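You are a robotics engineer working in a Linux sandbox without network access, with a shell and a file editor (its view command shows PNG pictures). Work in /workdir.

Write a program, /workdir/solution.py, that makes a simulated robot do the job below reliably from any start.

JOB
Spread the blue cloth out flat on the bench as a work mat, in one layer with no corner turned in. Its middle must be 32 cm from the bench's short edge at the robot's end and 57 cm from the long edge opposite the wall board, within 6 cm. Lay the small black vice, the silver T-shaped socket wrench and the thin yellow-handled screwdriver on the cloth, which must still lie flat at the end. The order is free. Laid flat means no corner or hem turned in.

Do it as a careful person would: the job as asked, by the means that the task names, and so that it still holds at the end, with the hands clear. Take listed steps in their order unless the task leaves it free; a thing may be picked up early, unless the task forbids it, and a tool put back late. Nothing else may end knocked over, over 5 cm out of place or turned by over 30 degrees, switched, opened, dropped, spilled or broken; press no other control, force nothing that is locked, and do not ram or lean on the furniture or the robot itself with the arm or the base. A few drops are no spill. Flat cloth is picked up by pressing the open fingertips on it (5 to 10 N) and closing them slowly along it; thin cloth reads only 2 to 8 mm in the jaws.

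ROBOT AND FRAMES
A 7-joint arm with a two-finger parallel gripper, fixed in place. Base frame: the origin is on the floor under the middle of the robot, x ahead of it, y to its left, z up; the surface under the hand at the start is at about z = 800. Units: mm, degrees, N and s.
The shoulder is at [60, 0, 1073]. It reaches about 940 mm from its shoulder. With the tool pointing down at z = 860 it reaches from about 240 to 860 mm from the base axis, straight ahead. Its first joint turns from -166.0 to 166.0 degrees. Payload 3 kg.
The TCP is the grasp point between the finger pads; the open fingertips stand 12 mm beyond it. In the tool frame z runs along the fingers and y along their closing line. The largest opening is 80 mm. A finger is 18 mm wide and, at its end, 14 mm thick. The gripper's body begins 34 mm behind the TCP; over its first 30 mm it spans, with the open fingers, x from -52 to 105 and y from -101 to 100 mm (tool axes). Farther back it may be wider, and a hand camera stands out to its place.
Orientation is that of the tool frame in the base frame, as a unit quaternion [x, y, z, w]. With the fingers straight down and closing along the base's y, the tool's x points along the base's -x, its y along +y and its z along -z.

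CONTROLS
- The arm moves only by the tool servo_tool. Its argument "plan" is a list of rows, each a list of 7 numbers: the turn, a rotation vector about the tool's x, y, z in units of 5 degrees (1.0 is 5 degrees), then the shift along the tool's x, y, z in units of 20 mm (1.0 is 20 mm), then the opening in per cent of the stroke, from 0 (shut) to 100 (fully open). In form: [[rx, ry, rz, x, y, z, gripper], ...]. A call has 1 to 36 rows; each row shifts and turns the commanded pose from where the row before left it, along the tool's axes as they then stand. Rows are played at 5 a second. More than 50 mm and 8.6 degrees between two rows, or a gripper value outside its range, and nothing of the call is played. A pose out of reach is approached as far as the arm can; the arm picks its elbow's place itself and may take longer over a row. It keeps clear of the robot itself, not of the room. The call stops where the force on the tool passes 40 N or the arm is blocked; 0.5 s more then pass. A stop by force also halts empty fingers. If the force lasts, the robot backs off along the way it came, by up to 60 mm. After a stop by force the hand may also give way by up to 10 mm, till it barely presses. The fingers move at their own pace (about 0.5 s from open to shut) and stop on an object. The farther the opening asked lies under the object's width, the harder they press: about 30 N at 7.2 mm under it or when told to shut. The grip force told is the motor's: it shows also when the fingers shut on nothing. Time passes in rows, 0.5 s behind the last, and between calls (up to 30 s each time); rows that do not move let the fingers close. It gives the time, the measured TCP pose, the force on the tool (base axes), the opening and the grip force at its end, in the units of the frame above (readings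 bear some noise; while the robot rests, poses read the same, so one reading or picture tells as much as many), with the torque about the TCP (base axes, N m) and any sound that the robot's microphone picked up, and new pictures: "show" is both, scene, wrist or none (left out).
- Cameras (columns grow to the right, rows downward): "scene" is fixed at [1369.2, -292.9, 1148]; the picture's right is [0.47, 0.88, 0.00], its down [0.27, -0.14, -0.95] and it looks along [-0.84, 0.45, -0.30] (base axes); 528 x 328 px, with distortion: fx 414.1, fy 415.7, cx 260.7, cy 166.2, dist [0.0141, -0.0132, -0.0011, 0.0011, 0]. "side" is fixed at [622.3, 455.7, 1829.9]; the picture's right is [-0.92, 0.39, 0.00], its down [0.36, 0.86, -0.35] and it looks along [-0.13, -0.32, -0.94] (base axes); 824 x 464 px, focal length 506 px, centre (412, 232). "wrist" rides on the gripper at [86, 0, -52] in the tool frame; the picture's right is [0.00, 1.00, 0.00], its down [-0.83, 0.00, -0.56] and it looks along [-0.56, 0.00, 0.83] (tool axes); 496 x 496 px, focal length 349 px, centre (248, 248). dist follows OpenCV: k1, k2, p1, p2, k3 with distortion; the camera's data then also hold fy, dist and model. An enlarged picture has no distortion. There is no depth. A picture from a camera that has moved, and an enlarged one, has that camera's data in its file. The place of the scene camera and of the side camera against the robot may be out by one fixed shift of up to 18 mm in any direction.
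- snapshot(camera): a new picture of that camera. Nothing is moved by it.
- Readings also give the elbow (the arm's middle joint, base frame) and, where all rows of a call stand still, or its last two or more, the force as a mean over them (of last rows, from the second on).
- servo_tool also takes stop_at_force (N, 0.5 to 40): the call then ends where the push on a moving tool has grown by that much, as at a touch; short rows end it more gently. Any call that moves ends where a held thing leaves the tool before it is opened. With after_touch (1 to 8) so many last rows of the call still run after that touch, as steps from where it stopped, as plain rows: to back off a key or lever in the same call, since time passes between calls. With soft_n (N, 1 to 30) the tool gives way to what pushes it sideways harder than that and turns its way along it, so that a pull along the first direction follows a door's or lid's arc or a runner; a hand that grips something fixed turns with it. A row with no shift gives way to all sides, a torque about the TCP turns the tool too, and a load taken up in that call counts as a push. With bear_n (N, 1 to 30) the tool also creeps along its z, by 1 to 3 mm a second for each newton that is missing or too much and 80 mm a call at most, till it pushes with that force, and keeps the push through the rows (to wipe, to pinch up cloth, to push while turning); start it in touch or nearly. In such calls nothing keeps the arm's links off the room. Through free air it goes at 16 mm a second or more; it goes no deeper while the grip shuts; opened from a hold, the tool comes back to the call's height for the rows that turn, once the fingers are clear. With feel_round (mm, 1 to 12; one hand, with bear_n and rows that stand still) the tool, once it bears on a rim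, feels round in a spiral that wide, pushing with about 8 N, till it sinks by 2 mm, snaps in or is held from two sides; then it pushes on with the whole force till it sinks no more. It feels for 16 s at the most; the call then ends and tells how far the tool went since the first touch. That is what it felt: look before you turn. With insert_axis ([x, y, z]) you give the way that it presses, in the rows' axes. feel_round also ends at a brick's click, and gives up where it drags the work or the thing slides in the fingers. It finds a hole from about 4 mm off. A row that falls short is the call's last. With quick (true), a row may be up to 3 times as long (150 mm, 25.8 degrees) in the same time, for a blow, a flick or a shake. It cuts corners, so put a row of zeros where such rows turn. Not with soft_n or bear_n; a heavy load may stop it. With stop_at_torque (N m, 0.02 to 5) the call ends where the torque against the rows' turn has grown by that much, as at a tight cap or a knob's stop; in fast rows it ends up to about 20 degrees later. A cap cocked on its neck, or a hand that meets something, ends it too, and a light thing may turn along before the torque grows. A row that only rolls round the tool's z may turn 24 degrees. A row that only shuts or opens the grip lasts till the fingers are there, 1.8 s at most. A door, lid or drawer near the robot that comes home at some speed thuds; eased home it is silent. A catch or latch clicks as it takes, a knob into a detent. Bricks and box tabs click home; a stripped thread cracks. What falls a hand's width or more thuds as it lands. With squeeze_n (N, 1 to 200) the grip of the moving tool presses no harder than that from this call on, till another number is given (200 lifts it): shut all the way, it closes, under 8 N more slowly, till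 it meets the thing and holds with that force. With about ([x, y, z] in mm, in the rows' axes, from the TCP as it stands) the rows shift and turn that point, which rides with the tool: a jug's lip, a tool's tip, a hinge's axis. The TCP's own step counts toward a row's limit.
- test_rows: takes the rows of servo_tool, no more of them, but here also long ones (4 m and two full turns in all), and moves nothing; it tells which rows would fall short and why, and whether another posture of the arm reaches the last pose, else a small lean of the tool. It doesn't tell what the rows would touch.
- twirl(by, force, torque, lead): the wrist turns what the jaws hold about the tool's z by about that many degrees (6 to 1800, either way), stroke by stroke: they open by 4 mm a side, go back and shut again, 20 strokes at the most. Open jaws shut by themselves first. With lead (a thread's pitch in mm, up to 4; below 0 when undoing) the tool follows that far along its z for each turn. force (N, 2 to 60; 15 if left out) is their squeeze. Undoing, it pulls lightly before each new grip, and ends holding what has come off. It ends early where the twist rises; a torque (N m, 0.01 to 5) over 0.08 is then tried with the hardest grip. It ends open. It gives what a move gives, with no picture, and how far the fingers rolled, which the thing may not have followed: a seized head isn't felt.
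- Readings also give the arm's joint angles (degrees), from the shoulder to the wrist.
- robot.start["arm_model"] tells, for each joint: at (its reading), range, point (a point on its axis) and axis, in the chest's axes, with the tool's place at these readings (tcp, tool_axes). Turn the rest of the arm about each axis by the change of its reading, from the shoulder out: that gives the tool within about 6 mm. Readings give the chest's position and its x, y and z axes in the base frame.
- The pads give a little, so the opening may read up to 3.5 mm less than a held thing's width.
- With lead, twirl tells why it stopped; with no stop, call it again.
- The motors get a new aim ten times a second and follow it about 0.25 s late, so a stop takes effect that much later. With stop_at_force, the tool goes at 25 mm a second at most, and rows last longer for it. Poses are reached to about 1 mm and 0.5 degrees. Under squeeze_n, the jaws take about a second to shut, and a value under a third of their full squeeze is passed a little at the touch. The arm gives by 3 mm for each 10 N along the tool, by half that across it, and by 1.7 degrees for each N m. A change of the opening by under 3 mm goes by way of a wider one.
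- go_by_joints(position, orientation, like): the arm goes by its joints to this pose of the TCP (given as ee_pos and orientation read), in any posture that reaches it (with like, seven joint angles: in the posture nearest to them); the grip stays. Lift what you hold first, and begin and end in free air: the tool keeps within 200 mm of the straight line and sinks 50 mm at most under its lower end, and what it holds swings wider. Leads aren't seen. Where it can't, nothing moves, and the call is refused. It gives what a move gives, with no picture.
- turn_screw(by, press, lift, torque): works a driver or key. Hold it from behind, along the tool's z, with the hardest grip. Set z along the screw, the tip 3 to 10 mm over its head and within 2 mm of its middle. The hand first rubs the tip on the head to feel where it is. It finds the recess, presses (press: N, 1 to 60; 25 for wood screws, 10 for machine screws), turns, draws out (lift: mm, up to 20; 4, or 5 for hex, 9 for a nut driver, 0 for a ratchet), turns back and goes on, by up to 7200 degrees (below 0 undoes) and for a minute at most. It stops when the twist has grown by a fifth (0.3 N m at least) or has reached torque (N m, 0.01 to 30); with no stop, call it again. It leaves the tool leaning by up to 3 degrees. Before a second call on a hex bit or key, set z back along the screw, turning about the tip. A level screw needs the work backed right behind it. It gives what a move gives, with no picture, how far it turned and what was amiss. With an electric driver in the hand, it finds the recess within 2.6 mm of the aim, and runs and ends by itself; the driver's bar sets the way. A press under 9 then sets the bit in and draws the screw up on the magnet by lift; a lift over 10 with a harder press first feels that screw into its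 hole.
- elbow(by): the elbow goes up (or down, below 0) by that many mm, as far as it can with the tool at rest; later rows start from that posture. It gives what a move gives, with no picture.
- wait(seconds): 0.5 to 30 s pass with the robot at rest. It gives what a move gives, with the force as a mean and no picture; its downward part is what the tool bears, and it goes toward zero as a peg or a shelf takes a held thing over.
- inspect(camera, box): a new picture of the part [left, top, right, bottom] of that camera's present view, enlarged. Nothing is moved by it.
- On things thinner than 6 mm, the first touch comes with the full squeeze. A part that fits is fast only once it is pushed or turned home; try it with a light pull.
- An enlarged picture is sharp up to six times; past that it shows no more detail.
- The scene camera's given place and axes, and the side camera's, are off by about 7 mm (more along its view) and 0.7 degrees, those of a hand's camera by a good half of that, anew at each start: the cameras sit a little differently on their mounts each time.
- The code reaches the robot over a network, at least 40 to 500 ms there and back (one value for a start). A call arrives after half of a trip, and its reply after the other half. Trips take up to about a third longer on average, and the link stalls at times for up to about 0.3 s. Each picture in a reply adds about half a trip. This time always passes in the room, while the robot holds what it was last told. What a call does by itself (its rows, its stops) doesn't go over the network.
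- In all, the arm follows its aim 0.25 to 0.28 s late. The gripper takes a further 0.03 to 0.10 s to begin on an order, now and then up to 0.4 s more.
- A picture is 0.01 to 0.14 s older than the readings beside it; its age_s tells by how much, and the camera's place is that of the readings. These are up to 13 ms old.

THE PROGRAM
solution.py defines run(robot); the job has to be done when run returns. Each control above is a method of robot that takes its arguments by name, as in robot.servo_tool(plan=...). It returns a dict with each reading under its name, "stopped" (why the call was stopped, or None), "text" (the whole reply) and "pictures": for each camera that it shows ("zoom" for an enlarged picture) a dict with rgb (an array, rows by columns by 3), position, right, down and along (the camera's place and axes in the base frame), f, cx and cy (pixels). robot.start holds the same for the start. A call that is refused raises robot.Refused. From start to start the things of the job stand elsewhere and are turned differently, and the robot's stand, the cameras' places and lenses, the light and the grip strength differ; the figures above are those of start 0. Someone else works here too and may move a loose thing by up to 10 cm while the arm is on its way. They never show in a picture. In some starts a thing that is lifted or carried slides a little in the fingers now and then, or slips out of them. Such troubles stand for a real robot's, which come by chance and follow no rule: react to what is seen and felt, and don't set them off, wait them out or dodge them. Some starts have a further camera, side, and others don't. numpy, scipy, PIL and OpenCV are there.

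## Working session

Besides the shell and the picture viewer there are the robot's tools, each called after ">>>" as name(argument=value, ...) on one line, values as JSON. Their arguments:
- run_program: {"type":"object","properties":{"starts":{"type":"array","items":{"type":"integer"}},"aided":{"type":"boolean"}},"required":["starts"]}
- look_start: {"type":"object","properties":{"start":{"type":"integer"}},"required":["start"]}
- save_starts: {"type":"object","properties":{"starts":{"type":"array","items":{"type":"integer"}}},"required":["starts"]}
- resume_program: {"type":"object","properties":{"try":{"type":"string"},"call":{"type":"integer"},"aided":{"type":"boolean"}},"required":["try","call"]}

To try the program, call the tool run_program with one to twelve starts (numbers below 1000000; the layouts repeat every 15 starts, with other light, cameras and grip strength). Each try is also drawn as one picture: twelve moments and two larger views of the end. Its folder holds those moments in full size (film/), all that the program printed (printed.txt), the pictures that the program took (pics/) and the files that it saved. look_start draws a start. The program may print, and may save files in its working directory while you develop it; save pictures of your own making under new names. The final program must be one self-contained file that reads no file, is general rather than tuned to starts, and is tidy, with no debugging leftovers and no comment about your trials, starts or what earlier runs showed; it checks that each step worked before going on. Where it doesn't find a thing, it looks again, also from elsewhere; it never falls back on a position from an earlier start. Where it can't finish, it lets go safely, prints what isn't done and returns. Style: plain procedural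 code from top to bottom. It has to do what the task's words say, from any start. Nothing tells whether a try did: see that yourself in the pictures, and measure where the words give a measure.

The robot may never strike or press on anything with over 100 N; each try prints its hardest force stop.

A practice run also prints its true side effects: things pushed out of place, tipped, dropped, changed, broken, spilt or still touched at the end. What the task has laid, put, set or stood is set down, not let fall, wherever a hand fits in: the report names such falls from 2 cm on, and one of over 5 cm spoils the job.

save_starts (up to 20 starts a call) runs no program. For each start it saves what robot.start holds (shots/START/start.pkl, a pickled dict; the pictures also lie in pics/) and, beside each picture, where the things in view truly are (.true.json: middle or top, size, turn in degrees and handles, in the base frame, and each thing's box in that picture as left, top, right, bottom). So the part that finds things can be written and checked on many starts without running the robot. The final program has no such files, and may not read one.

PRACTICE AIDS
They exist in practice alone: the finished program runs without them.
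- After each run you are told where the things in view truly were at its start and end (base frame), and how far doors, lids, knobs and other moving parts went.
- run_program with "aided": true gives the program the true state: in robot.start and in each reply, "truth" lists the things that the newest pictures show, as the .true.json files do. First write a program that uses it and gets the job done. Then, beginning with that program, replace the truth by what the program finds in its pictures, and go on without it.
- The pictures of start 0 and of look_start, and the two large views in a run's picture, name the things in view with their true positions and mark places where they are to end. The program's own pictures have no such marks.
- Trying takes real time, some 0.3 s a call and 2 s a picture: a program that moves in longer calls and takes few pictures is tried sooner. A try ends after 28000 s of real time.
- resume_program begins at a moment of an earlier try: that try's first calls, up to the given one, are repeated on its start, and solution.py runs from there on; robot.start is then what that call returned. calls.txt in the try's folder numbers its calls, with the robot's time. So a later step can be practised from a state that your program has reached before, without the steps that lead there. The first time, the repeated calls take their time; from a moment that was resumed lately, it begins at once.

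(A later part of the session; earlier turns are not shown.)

```bash
cd /workdir; cp dev/final_candidate.py solution.py; md5sum solution.py; for r in 024_start3 024_start9; do grep STAGE runs/$r/log.txt | awk '{$1="";$2="";print}' | tr '\n' ';'; echo; done; python - <<'E'
import re,glob,numpy as np
# largest forces at the end of any call in all logged natural runs
out=[]
for f in glob.glob('/workdir/runs/0*/log.txt'):
    for l in open(f):
        m=re.search(r'F \[(.*?)\]',l)
        if m:
            F=np.linalg.norm(np.array(m.group(1).split(','),float))
            if F>9 or ('stopped' in l and 'changed by' not in l and 'left the tool' not in l): out.append((round(F,1),f.split('/')[-2],re.sub(' +',' ',l.strip())[:230]))
out.sort(reverse=True); print(len(out))
for o in out[:10]: print(o)
E
```

```text
15129879423dc8650cfc4f07c446eaee  solution.py
  (34, -47) landed 15.5 [0.2, -0.4, 1.9];  (34, -52) landed 15.2 [-0.5, 0.5, 2.0];  (38, -42) landed 15.7 [0.1, 0.0, 1.4];  (34, -32) landed 11.9 [0.1, 0.6, -0.2];  (40, -20) landed 16.2 [-0.5, -0.2, 1.7];  (45, -15) landed 16.4 [0.4, -0.4, 0.9];  (50, 15) landed 16.3 [-0.1, -0.1, 1.4];  (8, 26) landed 16.2 [0.2, 0.8, 0.5];  (8, -26) landed 16.2 [-0.6, 0.1, -0.7];  (-20, 18) landed 12.1 [-0.5, -0.5, 0.7];  (-42, 15) landed 9.4 [0.2, -0.4, -0.3];  (-48, -15) landed 17.9 [0.1, 0.3, -0.1];  (26, -50) landed 15.1 [-0.1, -0.3, 1.5];  (46, -47) landed 15.1 [-0.5, -0.1, 1.0];  (34, -59) landed 14.8 [0.9, -0.7, 1.9];  (30, 0) landed 16.4 [-0.2, -0.3, 0.1];  (24, -34) landed 12.0 [-0.2, 0.1, 2.0];  (44, -34) landed 12.0 [0.0, -0.8, 0.3];  (8, 0) landed 16.4 [0.6, -0.7, 1.0];  (42, 26) landed 16.1 [0.1, -0.7, -0.1];
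  (34, -47) landed 15.8 [-0.4, 0.8, 1.4];  (34, -52) landed 15.3 [0.0, 0.1, 2.0];  (38, -42) landed 15.6 [0.5, 0.0, 1.9];  (34, -32) landed 12.1 [0.5, 0.4, 1.0];  (40, -20) landed 16.3 [-0.1, -0.6, 0.1];  (45, -15) landed 16.2 [-0.2, 0.0, -0.5];  (50, 15) landed 16.4 [-0.2, -0.2, -0.1];  (8, 26) landed 16.1 [-1.5, -0.8, 0.0];  (8, -26) landed 16.4 [0.0, 0.2, -0.4];  (-20, 18) landed 11.6 [-1.3, -0.7, 2.0];  (-42, 15) landed 9.7 [0.6, -0.5, 1.8];  (-48, -15) landed 9.0 [-0.7, -0.9, 1.1];  (26, -50) landed 15.4 [-0.3, -0.1, 0.1];  (46, -47) landed 15.0 [-0.1, -0.3, 1.1];  (34, -59) landed 15.1 [0.2, -0.2, 2.2];  (30, 0) landed 11.2 [-0.5, -1.1, 1.1];  (24, -34) landed 11.8 [0.0, -0.1, 1.8];  (44, -34) landed 12.0 [-0.5, 0.4, 0.8];  (8, 0) landed 16.3 [-0.3, 0.2, 0.4];  (42, 26) landed 16.4 [-0.2, -0.3, 1.0];
0
```

```bash
cd /workdir; for r in 022_start5013 015_start123; do echo $r; awk '{printf "%s:%.1f ", $1,$2-p; p=$2}' runs/$r/calls.txt; echo; ls runs/$r/pics | grep wrist.png | cut -c1-3 | tr '\n' ' '; echo; done; ls runs/022_start5013/film; ls -a runs/022_start5013
```

```text
022_start5013
1:2.8 2:2.6 3:3.8 4:3.3 5:3.4 6:2.2 7:6.0 8:32.5 9:4.5 10:1.1 11:4.5 12:1.3 13:1.7 14:1.5 15:1.1 16:2.4 17:1.2 18:4.2 19:1.4 20:1.5 21:2.2 22:6.3 23:2.7 24:1.5 25:4.5 26:7.1 27:1.4 28:2.7 29:3.4 30:4.7 31:1.0 32:2.8 33:1.4 34:1.1 35:1.4 36:3.6 37:5.4 38:4.1 39:1.1 40:4.9 41:1.1 42:1.7 43:1.5 44:1.1 45:2.6 46:1.1 47:4.3 48:1.7 49:1.4 50:3.9 51:6.8 52:4.7 53:1.1 54:4.7 55:1.1 56:1.7 57:1.7 58:1.0 59:2.5 60:1.1 61:4.2 62:2.1 63:1.5 64:5.9 65:6.9 66:4.6 67:1.3 68:5.1 69:1.1 70:1.7 71:1.4 72:1.3 73:3.0 74:1.3 75:5.9 76:1.4 77:1.4 78:5.7 
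000 001 002 004 005 007 008 010 012 018 030 031 033 035 040 041 048 050 052 057 068 069 075 085 086 091 102 
015_start123
1:1.9 2:2.3 3:5.0 4:2.9 5:3.1 6:1.9 7:5.6 8:32.1 9:4.2 10:1.0 11:2.3 12:1.1 13:0.8 14:1.1 15:1.9 16:3.3 17:4.4 18:4.0 19:0.9 20:4.9 21:0.8 22:1.4 23:1.3 24:0.8 25:2.5 26:1.2 27:4.4 28:1.2 29:1.3 30:2.0 31:6.2 32:2.9 33:1.9 34:4.2 35:6.7 36:1.3 37:2.5 38:3.3 39:5.1 40:1.0 41:4.6 42:0.8 43:1.4 44:1.3 45:0.8 46:2.3 47:0.8 48:4.3 49:1.4 50:1.2 51:3.5 52:6.7 53:5.1 54:1.0 55:4.6 56:1.6 57:1.5 58:1.2 59:0.9 60:2.8 61:1.0 62:4.0 63:2.1 64:1.8 65:5.7 66:7.5 67:4.2 68:0.9 69:4.4 70:0.8 71:1.4 72:1.4 73:1.0 74:3.0 75:1.1 76:5.9 77:1.2 78:1.4 79:5.5 
000 001 002 003 005 006 008 009 011 018 021 022 024 030 041 042 044 046 051 052 058 068 069 075 085 086 091 102 
00_0s.png
01_13s.png
02_57s.png
03_68s.png
04_80s.png
05_101s.png
06_123s.png
07_140s.png
08_160s.png
09_184s.png
10_226s.png
11_249s.png
.
..
calls.txt
film
film.png
pics
printed.txt
solution.py
```

View /workdir/runs/022_start5013/film.png

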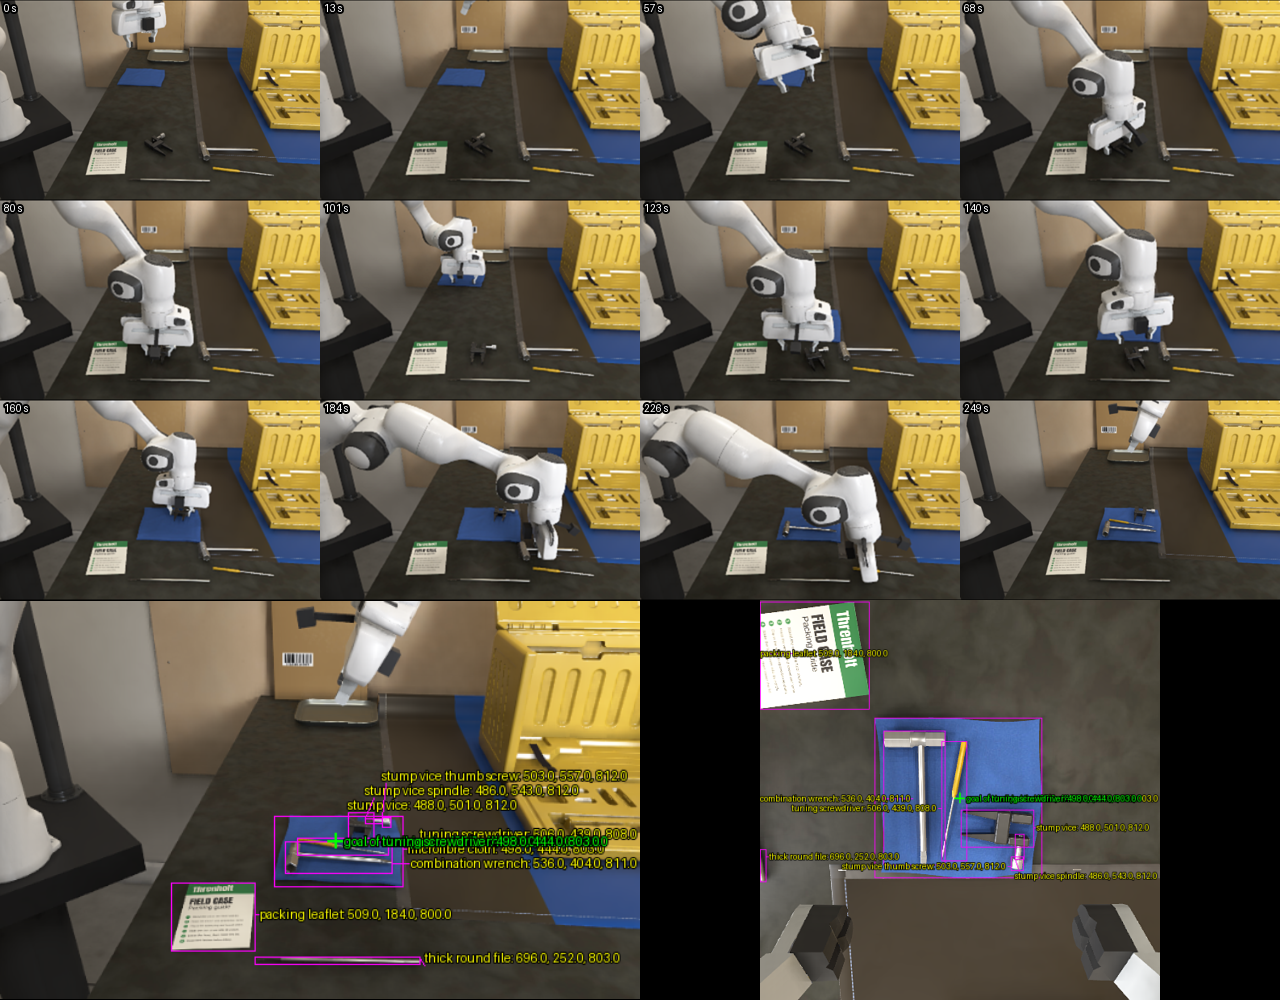

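```bash
cd /workdir; sed 's/  */ /g' runs/014_start3/log.txt | awk '$1>161 && $1<204' | grep -E "servo_tool|CHANGED|< choose_grasp|feel_down|CLOTHTOP" | cut -c1-200 | head -24
```

```text
 161.3 . servo_tool 14 [496.0, 444.6, 1086.6] F [0.2, 0.5, -0.1] w 80.0 J [57, 33, -17, 68, 8, 105, -4] 
 161.3 < choose_grasp {cost=-75.6 start=(703.8,449.0) end=(509.3,389.1) yaws=(51.4,45.8) flip=0 grip=-35 pitches=(0,-1) width=7.3 opening=30 squeeze=200}
 168.3 . servo_tool 24 [717.4, 469.1, 1017.3] F [0.2, 0.0, 0.1] w 80.0 J [24, 39, 15, 78, -14, 39, -172] 
 168.3 < choose_grasp {cost=-86.0 start=(704.5,448.2) end=(509.3,389.1) yaws=(230.8,225.8) flip=180 grip=-35 pitches=(0,1) width=7.3 opening=30 squeeze=200}
 173.0 . servo_tool 4 [703.0, 446.9, 883.5] F [1.0, -0.6, -0.6] w 30.5 J [26, 58, 15, 57, -14, 66, -191] 
 174.0 . servo_tool 1 [704.3, 450.7, 840.6] F [0.1, 0.5, -0.5] w 30.5 J [27, 64, 15, 54, -15, 65, -191] 
 174.0 > feel_down (704.5,448.2) 812.0
 178.4 . servo_tool 25 {'stop_at_force': 2.5} [706.9, 448.6, 812.4] F [-1.3, 0.0, 0.4] w 30.5 J [27, 67, 15, 52, -15, 63, -191] stopped in row 19: the force on the tool changed by as much as was ask 
 178.4 < feel_down 0.40
 179.3 . servo_tool 1 [705.0, 446.9, 813.4] F [0.0, 0.0, -0.4] w 30.5 J [27, 65, 15, 55, -15, 61, -190] 
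 181.0 . servo_tool 2 {'squeeze_n': 200} [705.0, 447.1, 813.4] F [-0.2, -0.7, 0.6] w 7.1 J [27, 65, 15, 55, -15, 61, -190] 
 182.2 . servo_tool 3 [704.4, 448.0, 851.7] F [0.6, -0.2, -2.1] w 7.1 J [26, 62, 16, 55, -15, 65, -191] 
 182.2 CHANGED combination wrench [732.0, 469.0, 807.0] 51.0 -> [731.0, 470.0, 845.0] 51.0 4
 183.1 . servo_tool 1 [703.9, 447.6, 850.8] F [0.1, 0.0, -1.0] w 7.1 J [26, 60, 16, 58, -15, 62, -190] 
 185.2 . servo_tool 7 [510.3, 390.6, 848.7] F [-0.2, 0.0, -1.8] w 7.1 J [23, 28, 18, 118, -14, 35, -176] 
 185.2 CHANGED combination wrench [731.0, 469.0, 845.0] 51.0 -> [538.0, 410.0, 843.0] 46.0 4
 186.1 . servo_tool 1 [508.9, 388.4, 841.1] F [0.7, -0.4, -1.4] w 7.1 J [23, 28, 17, 118, -15, 34, -175] 
 186.1 CHANGED combination wrench [538.0, 410.0, 843.0] 46.0 -> [538.0, 408.0, 835.0] 46.0 4
 186.1 > feel_down (509.3,389.1) 817.4
 190.9 . servo_tool 22 {'stop_at_force': 2.5} [507.9, 388.8, 817.2] F [0.4, -0.1, 0.9] w 7.1 J [23, 31, 17, 118, -16, 32, -174] stopped in row 21: the force on the tool changed by as much as was ask 
 190.9 CHANGED combination wrench [538.0, 408.0, 835.0] 46.0 -> [537.0, 408.0, 811.0] 46.0 3
 190.9 < feel_down -0.20
 196.8 . servo_tool 2 {'squeeze_n': 200} [507.9, 388.8, 817.4] F [0.1, -0.3, 0.2] w 19.4 J [23, 31, 17, 118, -16, 32, -174] 
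 198.0 . servo_tool 3 [507.3, 389.5, 874.7] F [0.9, 0.4, -0.8] w 19.3 J [22, 24, 20, 119, -13, 38, -176] 
```

```bash
cd /workdir && md5sum solution.py dev/final_candidate.py && python3 -m py_compile solution.py && wc -l solution.py && grep -nE "open\(|pickle|truth|imwrite|\.save\(" solution.py; head -30 solution.py
```

```text
15129879423dc8650cfc4f07c446eaee  solution.py
15129879423dc8650cfc4f07c446eaee  dev/final_candidate.py
957 solution.py
"""Slide the blue cloth to its place on the bench and lay the vice, wrench and screwdriver on it.

Everything is found with the wrist camera. Lengths are mm and angles degrees, in the base frame.
The hand's attitude is a yaw (at 0 the camera is on the -x side of the fingers) and a pitch
(above 0 the fingers swing toward the camera's side, at 34 the camera looks straight down).
"""
import itertools
from types import SimpleNamespace

import cv2
import numpy as np
from scipy import fft, ndimage
from scipy.optimize import least_squares
from scipy.spatial.transform import Rotation

BENCH_Z = 800.0
FROM_SHORT_EDGE, FROM_LONG_EDGE = 320.0, 570.0
MOST_OFFSET = 30.0          # how far off that place the cloth may be aimed to keep clear of things
PLACE_TOLERANCE = 45.0      # the job's 60 mm, less a margin for measuring
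CLOTH_SIDE, CLOTH_THICK = 210.0, 4.0
CARRY_LIFT, RELEASE, FULL_SQUEEZE = 38.0, 12.0, 200
TRIES = 12                  # for each thing and step

SHOULDER = np.array([60.0, 0.0, 1073.0])
UPPER_ARM, FOREARM = 327.0, 393.0
LEAST_SPAN, MOST_SPAN = 260.0, 705.0        # from the shoulder to the wrist
CAMERA = np.array([86.0, 0.0, -52.0])
CAMERA_DOWN, CAMERA_ALONG = np.array([-0.83, 0.0, -0.56]), np.array([-0.56, 0.0, 0.83])
MAP_HALF, MAP_RES, EDGE_BLUR = 700.0, 2.0, 5.0
PITCHES = (0, 5, -5, 10, -10, 15, -15, 20, 25, -20, 30, 35)
```

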